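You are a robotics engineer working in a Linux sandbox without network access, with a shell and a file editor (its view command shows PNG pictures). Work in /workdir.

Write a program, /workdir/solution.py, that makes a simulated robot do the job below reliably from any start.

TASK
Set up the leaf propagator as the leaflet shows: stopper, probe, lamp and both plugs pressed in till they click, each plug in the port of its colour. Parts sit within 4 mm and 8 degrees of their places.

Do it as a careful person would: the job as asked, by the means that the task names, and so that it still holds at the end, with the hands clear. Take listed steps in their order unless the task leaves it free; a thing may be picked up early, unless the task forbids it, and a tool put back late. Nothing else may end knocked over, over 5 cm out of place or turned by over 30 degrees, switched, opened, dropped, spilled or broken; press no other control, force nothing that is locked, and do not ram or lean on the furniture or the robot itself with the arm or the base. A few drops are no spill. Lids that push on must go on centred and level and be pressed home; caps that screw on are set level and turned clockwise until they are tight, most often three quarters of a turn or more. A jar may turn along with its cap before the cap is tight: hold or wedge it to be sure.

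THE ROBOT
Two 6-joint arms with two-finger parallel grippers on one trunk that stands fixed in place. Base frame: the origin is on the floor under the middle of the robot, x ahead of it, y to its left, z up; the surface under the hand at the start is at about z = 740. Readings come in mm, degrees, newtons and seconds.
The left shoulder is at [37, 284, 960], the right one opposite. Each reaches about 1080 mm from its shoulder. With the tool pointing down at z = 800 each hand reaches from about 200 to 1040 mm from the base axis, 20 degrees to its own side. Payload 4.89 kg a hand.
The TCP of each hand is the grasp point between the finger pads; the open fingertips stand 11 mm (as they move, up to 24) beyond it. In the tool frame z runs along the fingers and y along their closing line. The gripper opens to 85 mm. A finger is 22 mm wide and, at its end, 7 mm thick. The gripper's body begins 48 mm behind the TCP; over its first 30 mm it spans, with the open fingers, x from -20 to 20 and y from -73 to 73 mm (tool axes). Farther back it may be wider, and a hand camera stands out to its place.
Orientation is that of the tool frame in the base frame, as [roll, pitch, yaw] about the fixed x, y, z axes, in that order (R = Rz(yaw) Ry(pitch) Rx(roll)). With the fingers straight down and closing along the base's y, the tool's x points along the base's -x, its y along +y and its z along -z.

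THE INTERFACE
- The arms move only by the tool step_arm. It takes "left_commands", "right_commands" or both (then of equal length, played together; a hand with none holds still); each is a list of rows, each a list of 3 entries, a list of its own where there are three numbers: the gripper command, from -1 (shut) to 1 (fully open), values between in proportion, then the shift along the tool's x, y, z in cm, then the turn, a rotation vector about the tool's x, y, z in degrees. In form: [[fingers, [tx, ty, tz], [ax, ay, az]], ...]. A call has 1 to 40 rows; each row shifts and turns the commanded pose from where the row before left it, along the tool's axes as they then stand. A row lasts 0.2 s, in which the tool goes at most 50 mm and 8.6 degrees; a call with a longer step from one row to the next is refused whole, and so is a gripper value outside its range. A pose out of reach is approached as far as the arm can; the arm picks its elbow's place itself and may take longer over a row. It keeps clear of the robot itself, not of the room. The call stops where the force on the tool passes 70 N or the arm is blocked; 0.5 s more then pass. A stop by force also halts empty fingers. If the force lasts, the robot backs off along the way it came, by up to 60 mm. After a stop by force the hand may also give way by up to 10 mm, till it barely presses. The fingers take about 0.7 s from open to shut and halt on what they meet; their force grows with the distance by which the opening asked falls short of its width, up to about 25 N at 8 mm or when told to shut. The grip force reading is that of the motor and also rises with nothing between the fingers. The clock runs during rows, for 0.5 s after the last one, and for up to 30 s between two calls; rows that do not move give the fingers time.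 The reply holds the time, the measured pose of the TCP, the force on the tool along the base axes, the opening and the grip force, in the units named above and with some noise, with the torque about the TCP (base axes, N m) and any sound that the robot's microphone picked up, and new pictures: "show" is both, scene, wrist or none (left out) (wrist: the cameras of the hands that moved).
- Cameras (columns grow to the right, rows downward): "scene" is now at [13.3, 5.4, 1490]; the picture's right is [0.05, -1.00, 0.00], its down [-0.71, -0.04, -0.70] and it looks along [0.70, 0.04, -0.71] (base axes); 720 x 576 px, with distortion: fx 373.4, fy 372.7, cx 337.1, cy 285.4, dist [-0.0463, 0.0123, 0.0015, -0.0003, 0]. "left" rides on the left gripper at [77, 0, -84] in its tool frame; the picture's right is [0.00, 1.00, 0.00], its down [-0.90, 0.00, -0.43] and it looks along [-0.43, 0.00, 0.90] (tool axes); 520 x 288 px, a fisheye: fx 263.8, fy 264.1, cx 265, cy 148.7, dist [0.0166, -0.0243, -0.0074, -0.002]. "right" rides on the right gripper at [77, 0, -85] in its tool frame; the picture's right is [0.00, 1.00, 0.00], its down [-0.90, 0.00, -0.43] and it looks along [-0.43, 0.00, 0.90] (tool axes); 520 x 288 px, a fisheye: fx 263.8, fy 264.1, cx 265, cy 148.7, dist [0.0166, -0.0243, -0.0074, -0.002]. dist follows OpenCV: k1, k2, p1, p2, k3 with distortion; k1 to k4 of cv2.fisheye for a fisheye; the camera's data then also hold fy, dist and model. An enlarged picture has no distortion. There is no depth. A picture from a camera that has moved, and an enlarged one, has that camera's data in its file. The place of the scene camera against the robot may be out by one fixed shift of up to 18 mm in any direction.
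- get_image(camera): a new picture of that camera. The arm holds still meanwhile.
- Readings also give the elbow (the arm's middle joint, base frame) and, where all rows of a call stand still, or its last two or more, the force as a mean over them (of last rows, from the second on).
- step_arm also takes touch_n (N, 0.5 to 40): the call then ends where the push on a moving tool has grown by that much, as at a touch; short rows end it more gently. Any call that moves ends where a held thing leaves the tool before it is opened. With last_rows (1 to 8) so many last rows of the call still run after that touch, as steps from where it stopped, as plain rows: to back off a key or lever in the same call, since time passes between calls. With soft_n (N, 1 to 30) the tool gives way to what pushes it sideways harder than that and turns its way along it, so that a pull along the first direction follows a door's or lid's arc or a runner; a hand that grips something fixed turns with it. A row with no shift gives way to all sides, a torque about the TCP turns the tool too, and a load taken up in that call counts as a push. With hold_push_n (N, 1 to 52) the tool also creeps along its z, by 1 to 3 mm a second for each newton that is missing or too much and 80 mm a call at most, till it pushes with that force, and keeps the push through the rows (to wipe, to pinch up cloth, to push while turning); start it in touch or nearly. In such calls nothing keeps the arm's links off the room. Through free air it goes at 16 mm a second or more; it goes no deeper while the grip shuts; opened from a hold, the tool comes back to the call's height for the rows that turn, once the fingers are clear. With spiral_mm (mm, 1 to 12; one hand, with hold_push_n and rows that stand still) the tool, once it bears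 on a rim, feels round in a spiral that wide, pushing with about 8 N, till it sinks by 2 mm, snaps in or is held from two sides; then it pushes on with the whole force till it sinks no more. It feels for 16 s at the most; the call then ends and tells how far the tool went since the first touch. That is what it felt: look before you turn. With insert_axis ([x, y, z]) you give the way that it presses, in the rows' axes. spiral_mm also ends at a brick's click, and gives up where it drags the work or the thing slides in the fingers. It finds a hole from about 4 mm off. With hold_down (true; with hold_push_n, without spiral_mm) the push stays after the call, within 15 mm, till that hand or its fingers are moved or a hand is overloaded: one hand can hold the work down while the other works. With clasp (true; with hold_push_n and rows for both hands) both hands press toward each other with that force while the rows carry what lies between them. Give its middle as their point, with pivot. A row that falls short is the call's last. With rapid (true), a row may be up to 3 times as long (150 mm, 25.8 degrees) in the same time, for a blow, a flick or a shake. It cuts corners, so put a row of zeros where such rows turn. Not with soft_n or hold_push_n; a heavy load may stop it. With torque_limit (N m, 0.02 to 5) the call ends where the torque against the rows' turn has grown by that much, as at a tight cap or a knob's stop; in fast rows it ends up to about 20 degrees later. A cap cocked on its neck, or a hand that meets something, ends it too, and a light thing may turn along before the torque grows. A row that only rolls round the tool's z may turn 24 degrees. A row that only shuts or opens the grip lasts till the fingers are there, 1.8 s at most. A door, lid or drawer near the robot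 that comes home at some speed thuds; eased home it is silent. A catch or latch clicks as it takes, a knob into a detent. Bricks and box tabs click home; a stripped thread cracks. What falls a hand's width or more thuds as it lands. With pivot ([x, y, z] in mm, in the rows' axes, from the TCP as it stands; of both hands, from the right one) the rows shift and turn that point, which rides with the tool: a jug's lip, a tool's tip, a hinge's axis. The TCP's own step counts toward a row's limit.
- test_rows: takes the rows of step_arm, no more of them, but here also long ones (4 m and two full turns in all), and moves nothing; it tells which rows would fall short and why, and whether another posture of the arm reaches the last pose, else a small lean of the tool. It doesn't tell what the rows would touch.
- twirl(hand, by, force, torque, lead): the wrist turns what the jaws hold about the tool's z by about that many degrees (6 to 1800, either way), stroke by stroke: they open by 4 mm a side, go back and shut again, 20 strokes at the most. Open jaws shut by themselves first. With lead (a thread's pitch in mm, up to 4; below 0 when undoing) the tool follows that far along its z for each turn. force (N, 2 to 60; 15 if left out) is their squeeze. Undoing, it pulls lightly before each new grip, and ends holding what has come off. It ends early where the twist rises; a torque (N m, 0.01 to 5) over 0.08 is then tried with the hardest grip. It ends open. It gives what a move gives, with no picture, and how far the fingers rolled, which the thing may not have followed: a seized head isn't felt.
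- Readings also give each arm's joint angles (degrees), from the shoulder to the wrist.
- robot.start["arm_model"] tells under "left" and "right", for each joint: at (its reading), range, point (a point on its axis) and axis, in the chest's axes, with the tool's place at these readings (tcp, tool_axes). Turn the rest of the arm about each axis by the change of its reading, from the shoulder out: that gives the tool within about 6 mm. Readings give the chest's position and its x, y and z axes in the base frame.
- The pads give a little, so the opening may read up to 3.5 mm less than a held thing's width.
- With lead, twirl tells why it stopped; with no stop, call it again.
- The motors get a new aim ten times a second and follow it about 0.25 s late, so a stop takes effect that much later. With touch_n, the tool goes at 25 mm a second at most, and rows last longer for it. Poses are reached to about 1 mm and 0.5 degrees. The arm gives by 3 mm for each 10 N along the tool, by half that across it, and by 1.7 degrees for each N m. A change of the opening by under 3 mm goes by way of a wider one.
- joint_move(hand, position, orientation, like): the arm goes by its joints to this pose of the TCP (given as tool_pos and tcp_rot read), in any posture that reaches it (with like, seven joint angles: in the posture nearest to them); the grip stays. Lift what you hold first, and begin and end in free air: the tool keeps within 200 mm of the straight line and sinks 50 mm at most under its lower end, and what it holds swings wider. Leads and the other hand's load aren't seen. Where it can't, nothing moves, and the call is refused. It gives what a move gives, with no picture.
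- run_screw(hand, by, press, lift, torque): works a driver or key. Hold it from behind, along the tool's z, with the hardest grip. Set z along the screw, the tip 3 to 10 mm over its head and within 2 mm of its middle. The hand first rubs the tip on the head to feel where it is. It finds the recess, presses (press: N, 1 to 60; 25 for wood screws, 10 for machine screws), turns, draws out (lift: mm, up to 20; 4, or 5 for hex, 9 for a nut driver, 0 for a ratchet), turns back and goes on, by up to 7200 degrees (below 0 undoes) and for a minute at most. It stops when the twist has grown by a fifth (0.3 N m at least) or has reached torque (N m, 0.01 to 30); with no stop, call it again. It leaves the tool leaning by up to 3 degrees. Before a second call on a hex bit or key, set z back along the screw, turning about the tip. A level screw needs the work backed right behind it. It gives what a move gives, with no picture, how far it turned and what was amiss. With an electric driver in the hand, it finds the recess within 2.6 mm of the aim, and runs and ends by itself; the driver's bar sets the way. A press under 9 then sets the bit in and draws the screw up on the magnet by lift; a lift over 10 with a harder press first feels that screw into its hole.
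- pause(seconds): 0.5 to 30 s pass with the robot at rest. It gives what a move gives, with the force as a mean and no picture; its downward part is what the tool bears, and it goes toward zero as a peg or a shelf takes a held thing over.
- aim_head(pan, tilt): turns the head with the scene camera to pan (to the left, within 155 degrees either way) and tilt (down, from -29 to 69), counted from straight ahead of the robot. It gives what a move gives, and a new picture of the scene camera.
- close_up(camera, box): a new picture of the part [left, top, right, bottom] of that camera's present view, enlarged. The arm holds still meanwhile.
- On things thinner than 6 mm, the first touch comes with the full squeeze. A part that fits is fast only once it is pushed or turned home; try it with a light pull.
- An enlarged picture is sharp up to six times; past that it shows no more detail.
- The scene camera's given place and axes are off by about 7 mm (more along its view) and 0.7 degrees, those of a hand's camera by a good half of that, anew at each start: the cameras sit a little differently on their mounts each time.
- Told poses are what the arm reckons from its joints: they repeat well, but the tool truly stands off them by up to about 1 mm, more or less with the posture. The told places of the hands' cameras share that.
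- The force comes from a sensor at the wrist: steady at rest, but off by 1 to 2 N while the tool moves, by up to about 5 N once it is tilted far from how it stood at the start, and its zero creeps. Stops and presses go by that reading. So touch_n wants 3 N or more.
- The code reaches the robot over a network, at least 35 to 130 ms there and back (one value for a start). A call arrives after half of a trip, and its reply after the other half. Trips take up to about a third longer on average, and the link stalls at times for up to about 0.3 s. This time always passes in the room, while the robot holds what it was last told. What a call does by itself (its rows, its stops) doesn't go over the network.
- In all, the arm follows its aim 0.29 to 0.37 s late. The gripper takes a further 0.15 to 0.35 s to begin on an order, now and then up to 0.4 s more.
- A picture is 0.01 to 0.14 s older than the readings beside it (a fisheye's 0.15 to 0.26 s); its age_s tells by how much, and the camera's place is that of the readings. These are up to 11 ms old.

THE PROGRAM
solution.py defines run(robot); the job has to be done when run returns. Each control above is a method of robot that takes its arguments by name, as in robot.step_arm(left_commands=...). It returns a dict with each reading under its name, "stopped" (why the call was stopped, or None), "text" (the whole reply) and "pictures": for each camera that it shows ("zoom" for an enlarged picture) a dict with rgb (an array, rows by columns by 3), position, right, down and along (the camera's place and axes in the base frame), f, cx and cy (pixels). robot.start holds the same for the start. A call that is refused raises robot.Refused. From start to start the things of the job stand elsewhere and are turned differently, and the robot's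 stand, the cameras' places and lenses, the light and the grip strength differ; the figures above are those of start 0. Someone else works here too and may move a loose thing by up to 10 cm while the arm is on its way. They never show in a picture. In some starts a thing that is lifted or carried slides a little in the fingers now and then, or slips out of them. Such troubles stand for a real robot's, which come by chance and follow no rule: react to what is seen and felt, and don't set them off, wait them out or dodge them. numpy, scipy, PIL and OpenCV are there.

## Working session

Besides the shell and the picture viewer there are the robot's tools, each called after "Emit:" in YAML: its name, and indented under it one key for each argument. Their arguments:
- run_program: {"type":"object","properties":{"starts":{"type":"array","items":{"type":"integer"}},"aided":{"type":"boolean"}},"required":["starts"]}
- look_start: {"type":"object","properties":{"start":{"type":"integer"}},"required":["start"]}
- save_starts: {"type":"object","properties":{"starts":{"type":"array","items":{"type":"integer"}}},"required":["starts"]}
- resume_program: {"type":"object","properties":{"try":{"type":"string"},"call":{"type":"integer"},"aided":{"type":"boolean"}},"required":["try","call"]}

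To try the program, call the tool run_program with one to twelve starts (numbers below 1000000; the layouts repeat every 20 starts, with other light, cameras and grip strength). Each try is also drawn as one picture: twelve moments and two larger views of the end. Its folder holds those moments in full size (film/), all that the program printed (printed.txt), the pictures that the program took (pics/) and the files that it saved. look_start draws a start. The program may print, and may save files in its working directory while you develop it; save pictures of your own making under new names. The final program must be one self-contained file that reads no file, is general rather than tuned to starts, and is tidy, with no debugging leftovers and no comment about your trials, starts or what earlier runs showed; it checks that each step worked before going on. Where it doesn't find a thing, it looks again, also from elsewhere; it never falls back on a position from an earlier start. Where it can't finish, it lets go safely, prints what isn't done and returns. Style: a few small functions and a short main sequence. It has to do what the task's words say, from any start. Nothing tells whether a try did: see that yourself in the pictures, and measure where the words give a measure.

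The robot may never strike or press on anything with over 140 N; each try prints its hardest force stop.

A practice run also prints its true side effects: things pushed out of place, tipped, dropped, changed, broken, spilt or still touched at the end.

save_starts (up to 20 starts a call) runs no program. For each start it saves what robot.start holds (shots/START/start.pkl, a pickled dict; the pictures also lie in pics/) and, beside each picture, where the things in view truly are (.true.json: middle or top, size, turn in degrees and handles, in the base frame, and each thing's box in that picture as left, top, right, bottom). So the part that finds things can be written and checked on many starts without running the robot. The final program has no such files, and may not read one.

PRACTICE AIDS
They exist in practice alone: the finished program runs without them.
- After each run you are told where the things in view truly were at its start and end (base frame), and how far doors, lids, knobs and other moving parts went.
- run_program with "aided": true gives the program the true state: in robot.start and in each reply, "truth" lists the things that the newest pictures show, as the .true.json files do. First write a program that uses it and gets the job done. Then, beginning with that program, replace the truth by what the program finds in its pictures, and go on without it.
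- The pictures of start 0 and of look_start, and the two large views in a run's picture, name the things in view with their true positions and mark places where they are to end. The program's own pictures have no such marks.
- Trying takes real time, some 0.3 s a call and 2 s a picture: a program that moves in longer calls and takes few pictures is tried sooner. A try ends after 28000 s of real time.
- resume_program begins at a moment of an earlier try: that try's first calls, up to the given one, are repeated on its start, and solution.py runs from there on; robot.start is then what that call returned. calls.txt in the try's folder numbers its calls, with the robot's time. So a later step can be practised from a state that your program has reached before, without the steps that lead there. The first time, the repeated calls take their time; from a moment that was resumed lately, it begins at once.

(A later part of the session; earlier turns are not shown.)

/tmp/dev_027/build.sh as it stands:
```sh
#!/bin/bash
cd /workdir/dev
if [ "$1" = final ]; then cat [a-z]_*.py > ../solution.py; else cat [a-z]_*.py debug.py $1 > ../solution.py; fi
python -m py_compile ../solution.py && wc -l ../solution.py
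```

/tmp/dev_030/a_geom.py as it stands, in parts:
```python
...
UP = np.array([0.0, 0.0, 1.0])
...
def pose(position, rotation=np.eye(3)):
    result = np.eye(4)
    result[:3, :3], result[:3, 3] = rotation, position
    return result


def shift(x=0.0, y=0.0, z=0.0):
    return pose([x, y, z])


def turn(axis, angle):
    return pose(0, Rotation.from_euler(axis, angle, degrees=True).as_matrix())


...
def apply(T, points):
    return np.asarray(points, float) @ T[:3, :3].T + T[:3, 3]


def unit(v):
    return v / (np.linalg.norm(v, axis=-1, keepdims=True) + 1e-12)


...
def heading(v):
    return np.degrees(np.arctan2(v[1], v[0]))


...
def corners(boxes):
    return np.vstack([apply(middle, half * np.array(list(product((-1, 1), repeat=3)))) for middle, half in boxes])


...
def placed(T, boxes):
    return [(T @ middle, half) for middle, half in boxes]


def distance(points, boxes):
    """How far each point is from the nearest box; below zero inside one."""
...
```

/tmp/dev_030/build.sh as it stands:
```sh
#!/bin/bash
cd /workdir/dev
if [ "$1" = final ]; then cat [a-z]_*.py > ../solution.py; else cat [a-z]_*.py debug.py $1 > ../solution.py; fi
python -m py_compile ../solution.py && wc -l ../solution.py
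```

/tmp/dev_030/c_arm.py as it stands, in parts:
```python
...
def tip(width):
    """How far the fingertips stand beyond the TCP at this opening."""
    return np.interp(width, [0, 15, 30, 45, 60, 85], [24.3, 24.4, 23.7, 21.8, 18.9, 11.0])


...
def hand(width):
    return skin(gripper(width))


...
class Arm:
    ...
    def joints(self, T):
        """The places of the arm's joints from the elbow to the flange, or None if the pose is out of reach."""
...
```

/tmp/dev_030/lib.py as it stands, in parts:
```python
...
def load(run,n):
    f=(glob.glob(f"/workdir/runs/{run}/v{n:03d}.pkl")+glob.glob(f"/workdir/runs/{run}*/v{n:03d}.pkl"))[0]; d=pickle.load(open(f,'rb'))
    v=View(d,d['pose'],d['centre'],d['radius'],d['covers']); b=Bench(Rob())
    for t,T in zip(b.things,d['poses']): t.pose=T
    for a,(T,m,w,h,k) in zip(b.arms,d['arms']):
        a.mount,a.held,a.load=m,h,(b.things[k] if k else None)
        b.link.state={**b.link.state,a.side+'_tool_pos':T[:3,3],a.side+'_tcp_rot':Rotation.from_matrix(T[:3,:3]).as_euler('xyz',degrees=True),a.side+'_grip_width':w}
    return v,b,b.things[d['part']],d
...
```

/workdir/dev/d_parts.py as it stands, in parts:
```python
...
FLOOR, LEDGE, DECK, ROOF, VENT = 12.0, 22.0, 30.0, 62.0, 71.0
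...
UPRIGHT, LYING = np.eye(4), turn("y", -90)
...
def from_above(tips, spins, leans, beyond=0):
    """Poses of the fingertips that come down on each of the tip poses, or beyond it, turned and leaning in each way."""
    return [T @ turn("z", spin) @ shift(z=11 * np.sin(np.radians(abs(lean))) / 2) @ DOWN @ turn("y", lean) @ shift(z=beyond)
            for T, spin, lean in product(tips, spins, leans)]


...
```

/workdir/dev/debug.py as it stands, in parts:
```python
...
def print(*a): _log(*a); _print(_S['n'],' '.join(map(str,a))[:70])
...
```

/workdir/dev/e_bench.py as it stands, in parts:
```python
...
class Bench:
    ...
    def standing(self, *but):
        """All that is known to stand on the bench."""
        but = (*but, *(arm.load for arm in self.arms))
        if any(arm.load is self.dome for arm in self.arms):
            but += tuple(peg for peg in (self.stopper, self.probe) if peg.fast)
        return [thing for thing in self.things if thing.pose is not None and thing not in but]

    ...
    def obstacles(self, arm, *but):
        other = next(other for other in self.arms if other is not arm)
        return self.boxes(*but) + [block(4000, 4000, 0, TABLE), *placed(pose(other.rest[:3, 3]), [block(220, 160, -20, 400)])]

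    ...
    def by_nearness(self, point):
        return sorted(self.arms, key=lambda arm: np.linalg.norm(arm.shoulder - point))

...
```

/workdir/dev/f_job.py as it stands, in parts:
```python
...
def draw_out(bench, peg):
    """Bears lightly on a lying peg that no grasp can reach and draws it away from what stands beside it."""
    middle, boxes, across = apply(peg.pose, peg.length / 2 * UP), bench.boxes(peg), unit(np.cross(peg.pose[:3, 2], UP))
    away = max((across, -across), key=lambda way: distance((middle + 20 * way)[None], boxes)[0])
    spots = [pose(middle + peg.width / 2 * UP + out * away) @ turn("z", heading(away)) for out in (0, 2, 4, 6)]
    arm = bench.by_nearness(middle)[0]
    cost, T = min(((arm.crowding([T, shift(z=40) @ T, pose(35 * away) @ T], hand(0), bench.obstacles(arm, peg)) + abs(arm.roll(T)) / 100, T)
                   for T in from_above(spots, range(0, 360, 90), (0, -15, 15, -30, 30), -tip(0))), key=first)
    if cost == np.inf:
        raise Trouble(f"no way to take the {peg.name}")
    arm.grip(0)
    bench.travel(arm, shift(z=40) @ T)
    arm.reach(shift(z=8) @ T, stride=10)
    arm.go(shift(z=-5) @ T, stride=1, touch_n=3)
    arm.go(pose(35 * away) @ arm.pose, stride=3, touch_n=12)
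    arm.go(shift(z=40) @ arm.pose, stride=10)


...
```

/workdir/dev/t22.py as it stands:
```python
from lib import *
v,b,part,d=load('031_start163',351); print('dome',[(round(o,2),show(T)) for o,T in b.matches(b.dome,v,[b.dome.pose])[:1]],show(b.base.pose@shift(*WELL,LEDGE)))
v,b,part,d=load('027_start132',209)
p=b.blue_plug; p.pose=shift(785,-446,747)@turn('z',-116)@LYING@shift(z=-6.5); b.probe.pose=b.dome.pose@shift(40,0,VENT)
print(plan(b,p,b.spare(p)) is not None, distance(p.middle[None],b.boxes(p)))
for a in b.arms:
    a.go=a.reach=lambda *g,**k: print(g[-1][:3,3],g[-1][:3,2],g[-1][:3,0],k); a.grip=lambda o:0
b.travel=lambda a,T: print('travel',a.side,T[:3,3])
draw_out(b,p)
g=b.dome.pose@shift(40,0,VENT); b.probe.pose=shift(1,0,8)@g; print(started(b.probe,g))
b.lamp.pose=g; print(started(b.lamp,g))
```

```bash
cd /workdir/dev; cat > t23.py <<'E'
from lib import *
v,b,part,d=load('027_start132',209)
p=b.blue_plug; p.pose=shift(785,-446,747)@turn('z',-116)@LYING@shift(z=-6.5); b.probe.pose=b.dome.pose@shift(40,0,VENT)
peg=p;bench=b
middle, boxes, across = apply(peg.pose, peg.length / 2 * UP), bench.boxes(peg), unit(np.cross(peg.pose[:3, 2], UP))
away = max((across, -across), key=lambda way: distance((middle + 20 * way)[None], boxes)[0])
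print(middle,away,[distance((middle+20*w)[None],boxes) for w in (across,-across)], peg.length, peg.width)
for t in b.standing(p):
    print(t.name, distance(middle[None],placed(t.pose,t.boxes)), corners(placed(t.pose,t.boxes))[:,2].max())
arm=b.by_nearness(middle)[0]
for out in (0,3,6):
  spots=[pose(middle + peg.width / 2 * UP + out * away) @ turn("z", heading(away))]
  print(out,[round(float(distance(apply(T,hand(0)),b.obstacles(arm,p)).min()),1) for T in from_above(spots, range(0, 360, 90), (0, -15, 15, -30, 30), -tip(0))])
  print([round(float(distance(apply(pose(35*away)@T,hand(0)),b.obstacles(arm,p)).min()),1) for T in from_above(spots, range(0, 360, 90), (0, -15, 15, -30, 30), -tip(0))])
  print([arm.joints(T) is not None for T in from_above(spots, range(0, 360, 90), (0, -15, 15, -30, 30), -tip(0))])
E
timeout 100 python t23.py; grep -n "^def pose" -A8 a_geom.py
```

```text
[ 787.85 -440.16  747.  ] [-0.9   0.44 -0.  ] [array([-6.57]), array([21.3])] 26 14
base [212.43] 770.0469419735023
parts block [2.95] 772.5635204696212
leaflet [142.25] 1000.7943099546394
wall [298.25] 1740.0383763340158
grid [302.74] 772.9502703701602
dome [295.76] 842.3162724886404
lamp [163.78] 922.4970993730238
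cell [372.59] 802.3220746061957
cell [378.33] 802.3635307892788
cell [317.27] 802.4695152178489
cell [310.89] 802.56024013966
stopper [402.5] 848.2603909065457
yellow plug [96.31] 798.4059071251722
probe [326.17] 863.084301581315
0 [-9.9, -10.3, -8.8, -9.9, -7.1, -7.8, -8.0, -7.3, -8.5, -6.6, -9.9, -8.8, -10.3, -7.1, -9.9, -7.8, -7.3, -8.0, -6.6, -8.5]
[14.0, 13.4, 13.4, 7.7, 12.8, 14.0, 13.4, 13.4, 0.2, 12.8, 14.0, 13.4, 13.4, 12.8, 7.7, 14.0, 13.4, 13.4, 12.8, 7.7]
[True, True, True, True, True, True, True, True, True, True, True, True, True, True, True, True, True, True, True, True]
3 [-7.1, -7.5, -6.1, -8.5, -4.4, -5.1, -5.7, -4.6, -7.4, -3.8, -7.1, -6.1, -7.5, -4.4, -8.5, -5.1, -4.6, -5.7, -3.8, -7.4]
[14.0, 13.4, 13.4, 7.7, 12.8, 14.0, 13.4, 13.4, -1.0, 12.8, 14.0, 13.4, 13.4, 12.8, 7.7, 14.0, 13.4, 13.4, 12.8, 7.7]
[True, True, True, True, True, True, True, True, True, True, True, True, True, True, True, True, True, True, True, True]
6 [-4.4, -5.7, -3.3, -8.5, -1.6, -2.3, -3.6, -1.8, -4.6, -1.1, -4.4, -3.3, -5.7, -1.6, -8.5, -2.3, -1.8, -3.6, -1.1, -4.6]
[14.0, 13.4, 13.4, 7.7, 12.8, 14.0, 13.4, 13.4, 1.2, 12.8, 14.0, 13.4, 13.4, 12.8, 7.7, 14.0, 13.4, 13.4, 12.8, 7.8]
[True, True, True, True, True, True, True, True, True, True, True, True, True, True, True, True, True, True, True, True]
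42:def pose(position, rotation=np.eye(3)):
43-    result = np.eye(4)
44-    result[:3, :3], result[:3, 3] = rotation, position
45-    return result
46-
47-
48-def shift(x=0.0, y=0.0, z=0.0):
49-    return pose([x, y, z])
50-
```

```bash
cd /workdir/dev; sed -i 's/for out in (0, 2, 4, 6)\]/for out in (0, 3, 6, 8)]/' f_job.py; ./build.sh dev >/dev/null 2>&1; timeout 100 python t22.py; ./build.sh final; cp ../solution.py /tmp/final_036.py; python -m pyflakes ../solution.py; python -c "import ast;ast.parse(open('../solution.py').read())"; grep -c debug ../solution.py
```

```text
dome [(np.float64(0.78), '[631.3  -29.35 761.74] yaw -89.9 tilt 1.3')] [635.38 -29.42 762.19] yaw -89.9 tilt 0.0
False [5.53]
travel right [ 769.74 -431.32  817.79]
[ 769.74 -431.32  785.79] [ 0.45 -0.22 -0.87] [-0.78  0.38 -0.5 ] {'stride': 10}
[ 769.74 -431.32  772.79] [ 0.45 -0.22 -0.87] [-0.78  0.38 -0.5 ] {'stride': 1, 'touch_n': 3}
[ 895.94 -271.66  924.5 ] [ 0. -0. -1.] [ 0.94 -0.35  0.  ] {'stride': 3, 'touch_n': 12}
[ 927.4 -287.   964.5] [ 0. -0. -1.] [ 0.94 -0.35  0.  ] {'stride': 10}
True
True
1485 ../solution.py
0
python3.13: No module named pyflakes
```

Emit:
run_program:
  starts: [181,182,183,184]

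```text
start 181: the program ran to its end; ended at 1014 s after 457 calls; force stops 0; side effects: none; picture: runs/036_start181/film.png
truly, at the start (base frame, mm): cell grid middle [862.0, 211.0, 750.0], turned -107.0 degrees; leaf cutting cell middle [607.0, 358.0, 765.0], turned 68.0 degrees; leaf cutting cell middle [737.0, 153.0, 765.0], turned 96.0 degrees; leaf cutting cell middle [590.0, 261.0, 765.0], turned 114.0 degrees; leaf cutting cell middle [374.0, 95.0, 765.0], turned 163.0 degrees; clear dome middle [820.0, 465.0, 780.0], turned -16.0 degrees; vent stopper middle [750.0, -475.0, 774.0], turned -76.0 degrees; blue probe middle [732.0, -554.0, 748.0], turned -102.0 degrees; grow lamp middle [623.0, -270.0, 835.0], turned -76.0 degrees; yellow plug middle [678.0, -328.0, 779.0], turned -76.0 degrees; blue plug middle [707.0, -445.0, 779.0], turned -76.0 degrees; lamp lead middle [584.0, -323.0, 755.0]; parts block middle [700.0, -366.0, 756.0], turned -76.0 degrees; probe lead middle [632.0, -548.0, 758.0]; propagator base middle [649.0, -15.0, 755.0], turned -90.0 degrees; propagator leaflet middle [899.0, -387.0, 873.0], turned -91.0 degrees
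truly, at the end (base frame, mm): cell grid middle [635.0, 20.0, 762.0], turned -90.0 degrees; leaf cutting cell middle [604.0, -11.0, 777.0], turned -179.0 degrees; leaf cutting cell middle [665.0, -9.0, 777.0], turned 90.0 degrees; leaf cutting cell middle [604.0, 51.0, 777.0], turned 90.0 degrees; leaf cutting cell middle [665.0, 52.0, 777.0], turned -180.0 degrees; clear dome middle [634.0, 19.0, 802.0], turned -90.0 degrees; vent stopper middle [634.0, 59.0, 835.0], turned -93.0 degrees; blue probe middle [634.0, -21.0, 835.0], turned 176.0 degrees; grow lamp middle [666.0, 21.0, 835.0], turned -90.0 degrees; yellow plug middle [680.0, -93.0, 777.0], turned -41.0 degrees; blue plug middle [605.0, -93.0, 776.0], turned -60.0 degrees
Trying again: the left hand fell short: stopped in row 18 (left hand): the held thing left the tool; the commanded pose is now the measured one
Trying again: no way to take the cell
Trying again: no way to take the cell
Trying again: the probe has its lead in the fingers' way
Not done: nothing

start 182: the program ran to its end; ended at 760 s after 319 calls; force stops 0; side effects: none; picture: runs/036_start182/film.png
truly, at the start (base frame, mm): cell grid middle [826.0, 122.0, 750.0], turned 138.0 degrees; leaf cutting cell middle [354.0, 417.0, 765.0], turned 166.0 degrees; leaf cutting cell middle [564.0, 379.0, 765.0], turned 66.0 degrees; leaf cutting cell middle [408.0, 138.0, 765.0], turned 42.0 degrees; leaf cutting cell middle [339.0, 238.0, 765.0], turned -164.0 degrees; clear dome middle [801.0, 365.0, 780.0], turned 86.0 degrees; vent stopper middle [677.0, -442.0, 774.0], turned -87.0 degrees; blue probe middle [671.0, -108.0, 749.0], turned 74.0 degrees; grow lamp middle [591.0, -216.0, 835.0], turned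 -87.0 degrees; yellow plug middle [634.0, -284.0, 779.0], turned -87.0 degrees; blue plug middle [641.0, -404.0, 779.0], turned -87.0 degrees; probe lead middle [647.0, -269.0, 778.0]; parts block middle [649.0, -326.0, 756.0], turned -87.0 degrees; lamp lead middle [543.0, -262.0, 755.0]; propagator leaflet middle [853.0, -265.0, 873.0], turned -96.0 degrees; propagator base middle [598.0, 35.0, 755.0], turned -90.0 degrees
truly, at the end (base frame, mm): cell grid middle [586.0, 71.0, 762.0], turned -180.0 degrees; leaf cutting cell middle [617.0, 102.0, 777.0], turned -180.0 degrees; leaf cutting cell middle [555.0, 40.0, 777.0], turned 0.0 degrees; leaf cutting cell middle [555.0, 102.0, 777.0], turned 90.0 degrees; leaf cutting cell middle [617.0, 41.0, 777.0], turned 180.0 degrees; clear dome middle [586.0, 70.0, 802.0], turned -90.0 degrees; vent stopper middle [586.0, 110.0, 835.0], turned -81.0 degrees; blue probe middle [586.0, 30.0, 835.0], turned 81.0 degrees; grow lamp middle [616.0, 70.0, 835.0], turned -90.0 degrees; yellow plug middle [630.0, -43.0, 777.0], turned -151.0 degrees; blue plug middle [555.0, -43.0, 777.0], turned -30.0 degrees; parts block middle [649.0, -326.0, 756.0], turned -87.0 degrees
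Not done: nothing

start 183: the program ran to its end; ended at 1290 s after 544 calls; force stops 0; side effects: none; picture: runs/036_start183/film.png
truly, at the start (base frame, mm): cell grid middle [866.0, -31.0, 750.0], turned 122.0 degrees; leaf cutting cell middle [614.0, 107.0, 765.0], turned 103.0 degrees; leaf cutting cell middle [734.0, 114.0, 765.0], turned 43.0 degrees; leaf cutting cell middle [768.0, 227.0, 765.0], turned 20.0 degrees; leaf cutting cell middle [902.0, 151.0, 765.0], turned -99.0 degrees; clear dome middle [420.0, 373.0, 780.0], turned -96.0 degrees; vent stopper middle [782.0, -490.0, 774.0], turned -90.0 degrees; blue probe middle [776.0, -121.0, 748.0], turned 7.0 degrees; grow lamp middle [709.0, -260.0, 835.0], turned -90.0 degrees; yellow plug middle [748.0, -330.0, 779.0], turned -90.0 degrees; blue plug middle [832.0, -122.0, 747.0], turned 8.0 degrees; lamp lead middle [658.0, -302.0, 755.0]; parts block middle [760.0, -372.0, 756.0], turned -90.0 degrees
truly, at the end (base frame, mm): cell grid middle [635.0, -30.0, 762.0], turned 90.0 degrees; leaf cutting cell middle [666.0, -62.0, 777.0], turned 90.0 degrees; leaf cutting cell middle [604.0, -61.0, 777.0], turned 0.0 degrees; leaf cutting cell middle [603.0, 2.0, 777.0], turned 0.0 degrees; leaf cutting cell middle [666.0, 2.0, 777.0], turned -90.0 degrees; clear dome middle [635.0, -30.0, 802.0], turned -90.0 degrees; vent stopper middle [635.0, 10.0, 835.0], turned -77.0 degrees; blue probe middle [635.0, -70.0, 835.0], turned 90.0 degrees; grow lamp middle [667.0, -30.0, 835.0], turned -90.0 degrees; yellow plug middle [680.0, -143.0, 777.0], turned -51.0 degrees; blue plug middle [605.0, -143.0, 777.0], turned 74.0 degrees
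Trying again: the probe has its lead in the fingers' way
Trying again: the probe has its lead in the fingers' way
Trying again: the blue plug has its lead in the fingers' way
Trying again: the blue plug has its lead in the fingers' way
Trying again: the blue plug has its lead in the fingers' way
Trying again: the blue plug has its lead in the fingers' way
Trying again: the blue plug has its lead in the fingers' way
Not done: nothing

start 184: the program ran to its end; ended at 850 s after 360 calls; force stops 0; side effects: none; picture: runs/036_start184/film.png
truly, at the start (base frame, mm): cell grid middle [848.0, 66.0, 750.0], turned -11.0 degrees; leaf cutting cell middle [526.0, 441.0, 765.0], turned 96.0 degrees; leaf cutting cell middle [431.0, 262.0, 765.0], turned 5.0 degrees; leaf cutting cell middle [663.0, 300.0, 765.0], turned 105.0 degrees; leaf cutting cell middle [861.0, 266.0, 765.0], turned -90.0 degrees; clear dome middle [680.0, 443.0, 780.0], turned -93.0 degrees; vent stopper middle [741.0, -362.0, 774.0], turned -86.0 degrees; blue probe middle [556.0, -116.0, 748.0], turned -137.0 degrees; grow lamp middle [651.0, -138.0, 835.0], turned -86.0 degrees; yellow plug middle [695.0, -205.0, 779.0], turned -86.0 degrees; blue plug middle [704.0, -324.0, 779.0], turned -86.0 degrees; lamp lead middle [603.0, -184.0, 755.0]; probe lead middle [564.0, -265.0, 749.0]; parts block middle [710.0, -246.0, 756.0], turned -86.0 degrees; propagator base middle [599.0, 35.0, 755.0], turned -90.0 degrees; propagator leaflet middle [881.0, -323.0, 873.0], turned -89.0 degrees
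truly, at the end (base frame, mm): cell grid middle [585.0, 71.0, 762.0], turned 0.0 degrees; leaf cutting cell middle [616.0, 102.0, 777.0], turned 91.0 degrees; leaf cutting cell middle [555.0, 103.0, 777.0], turned 0.0 degrees; leaf cutting cell middle [555.0, 41.0, 777.0], turned 89.0 degrees; leaf cutting cell middle [616.0, 40.0, 777.0], turned -90.0 degrees; clear dome middle [585.0, 70.0, 802.0], turned -90.0 degrees; vent stopper middle [585.0, 110.0, 835.0], turned -87.0 degrees; blue probe middle [585.0, 30.0, 835.0], turned -4.0 degrees; grow lamp middle [616.0, 71.0, 835.0], turned -90.0 degrees; yellow plug middle [629.0, -43.0, 777.0], turned -39.0 degrees; blue plug middle [555.0, -43.0, 778.0], turned -62.0 degrees
Trying again: the probe has its lead in the fingers' way
Trying again: the left hand fell short: stopped in row 27 (left hand): the force on the tool changed by as much as was asked; the commanded pose now lies on the row's line, as far along as the tool got
Not done: nothing
```

```bash
cd /workdir; cmp solution.py /tmp/final_036.py && echo same; ls -la --time-style=full-iso runs/036_start18*/film.png runs/035*/film.png; uptime; nproc; ps aux --sort=-%cpu | head -5
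```

```text
same
-rw-r--r-- 1 agent agent 1209952 1970-01-01 00:00:00.000000000 +0000 runs/035_start180/film.png
-rw-r--r-- 1 agent agent 1217770 1970-01-01 00:00:00.000000000 +0000 runs/035_start187/film.png
-rw-r--r-- 1 agent agent 1218983 1970-01-01 00:00:00.000000000 +0000 runs/035_start197/film.png
-rw-r--r-- 1 agent agent 1232549 1970-01-01 00:00:00.000000000 +0000 runs/035_start198/film.png
-rw-r--r-- 1 agent agent 1242449 1970-01-01 00:00:00.000000000 +0000 runs/035_start212/film.png
-rw-r--r-- 1 agent agent 1217001 1970-01-01 00:00:00.000000000 +0000 runs/036_start181/film.png
-rw-r--r-- 1 agent agent 1240123 1970-01-01 00:00:00.000000000 +0000 runs/036_start182/film.png
-rw-r--r-- 1 agent agent 1223451 1970-01-01 00:00:00.000000000 +0000 runs/036_start183/film.png
-rw-r--r-- 1 agent agent 1192368 1970-01-01 00:00:00.000000000 +0000 runs/036_start184/film.png
 07:46:19 up 23:02,  0 users,  load average: 0.01, 0.04, 0.15
2
USER       PID %CPU %MEM    VSZ   RSS TTY      STAT START   TIME COMMAND
root        51  0.5  0.0      0     0 ?        S    Dec23   7:06 [kswapd0]
root      1193  0.5  0.0      0     0 ?        I    Dec23   2:26 [kdamond.0]
root         1  0.3  0.3  67616 14308 ?        S<Ll Dec23   5:14 /process_api --firecracker-init --addr 0.0.0.0:2024 --max-ws-buffer-size 32768 --block-local-connections --log-vsock-port 5002 --control-vsock-port 5001 --listen-vsock-port 2024 --tcp-readiness-only --auth-required
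```

View /workdir/runs/036_start183/film.png

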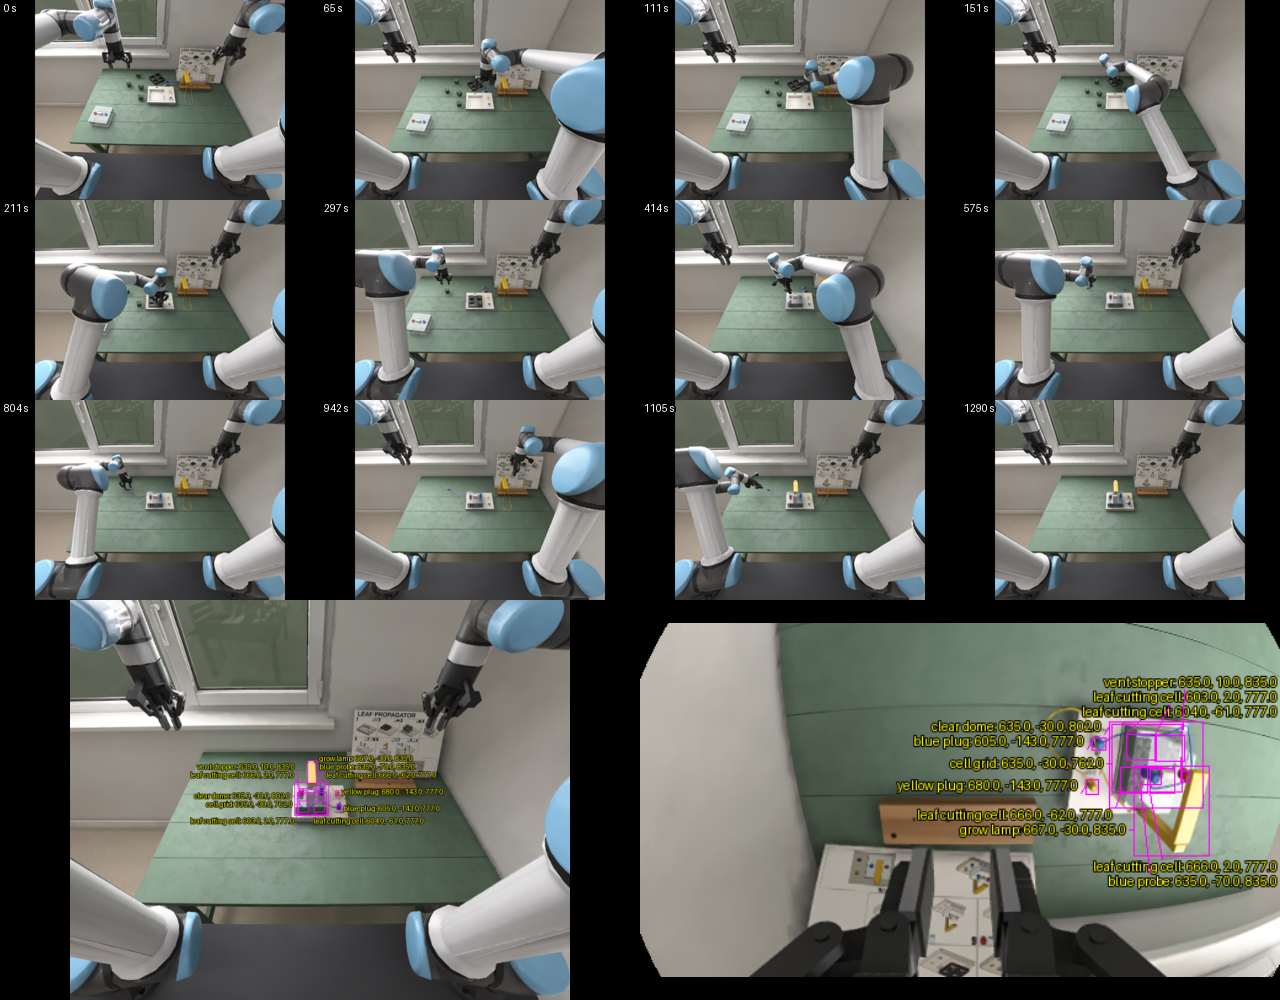

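Emit:
run_program:
  starts: [199]

```text
start 199: the program ran to its end; ended at 966 s after 391 calls; force stops 0; side effects: none; picture: runs/037_start199/film.png
truly, at the start (base frame, mm): cell grid middle [913.0, 64.0, 750.0], turned 139.0 degrees; leaf cutting cell middle [688.0, 239.0, 765.0], turned -128.0 degrees; leaf cutting cell middle [480.0, 410.0, 765.0], turned -102.0 degrees; leaf cutting cell middle [486.0, 148.0, 765.0], turned -157.0 degrees; leaf cutting cell middle [793.0, -45.0, 765.0], turned -178.0 degrees; clear dome middle [696.0, 410.0, 780.0], turned -129.0 degrees; vent stopper middle [761.0, -420.0, 774.0], turned -79.0 degrees; blue probe middle [760.0, -492.0, 748.0], turned -96.0 degrees; grow lamp middle [645.0, -209.0, 835.0], turned -79.0 degrees; yellow plug middle [697.0, -270.0, 779.0], turned -79.0 degrees; blue plug middle [720.0, -388.0, 779.0], turned -79.0 degrees; lamp lead middle [604.0, -260.0, 755.0]; parts block middle [717.0, -309.0, 756.0], turned -79.0 degrees; propagator base middle [649.0, -15.0, 755.0], turned -90.0 degrees; probe lead middle [659.0, -497.0, 757.0]
truly, at the end (base frame, mm): cell grid middle [635.0, 20.0, 762.0], turned -180.0 degrees; leaf cutting cell middle [605.0, -11.0, 777.0], turned -180.0 degrees; leaf cutting cell middle [667.0, 51.0, 777.0], turned -90.0 degrees; leaf cutting cell middle [605.0, 52.0, 777.0], turned -180.0 degrees; leaf cutting cell middle [667.0, -10.0, 777.0], turned 180.0 degrees; clear dome middle [634.0, 19.0, 802.0], turned -90.0 degrees; vent stopper middle [634.0, 59.0, 835.0], turned -82.0 degrees; blue probe middle [634.0, -21.0, 835.0], turned -164.0 degrees; grow lamp middle [667.0, 20.0, 835.0], turned -90.0 degrees; yellow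 plug middle [680.0, -93.0, 776.0], turned -119.0 degrees; blue plug middle [605.0, -93.0, 777.0], turned -163.0 degrees
Trying again: the left hand fell short: stopped in row 9 (left hand): the held thing left the tool; the commanded pose is now the measured one
Trying again: the probe has turned too far in the fingers
Trying again: the probe has its lead in the fingers' way
Trying again: the fingers did not close on the probe
Trying again: the right hand fell short: stopped in row 6 (right hand): the force on the tool changed by as much as was asked; the commanded pose now lies on the row's line, as far along as the tool got
Not done: nothing
```

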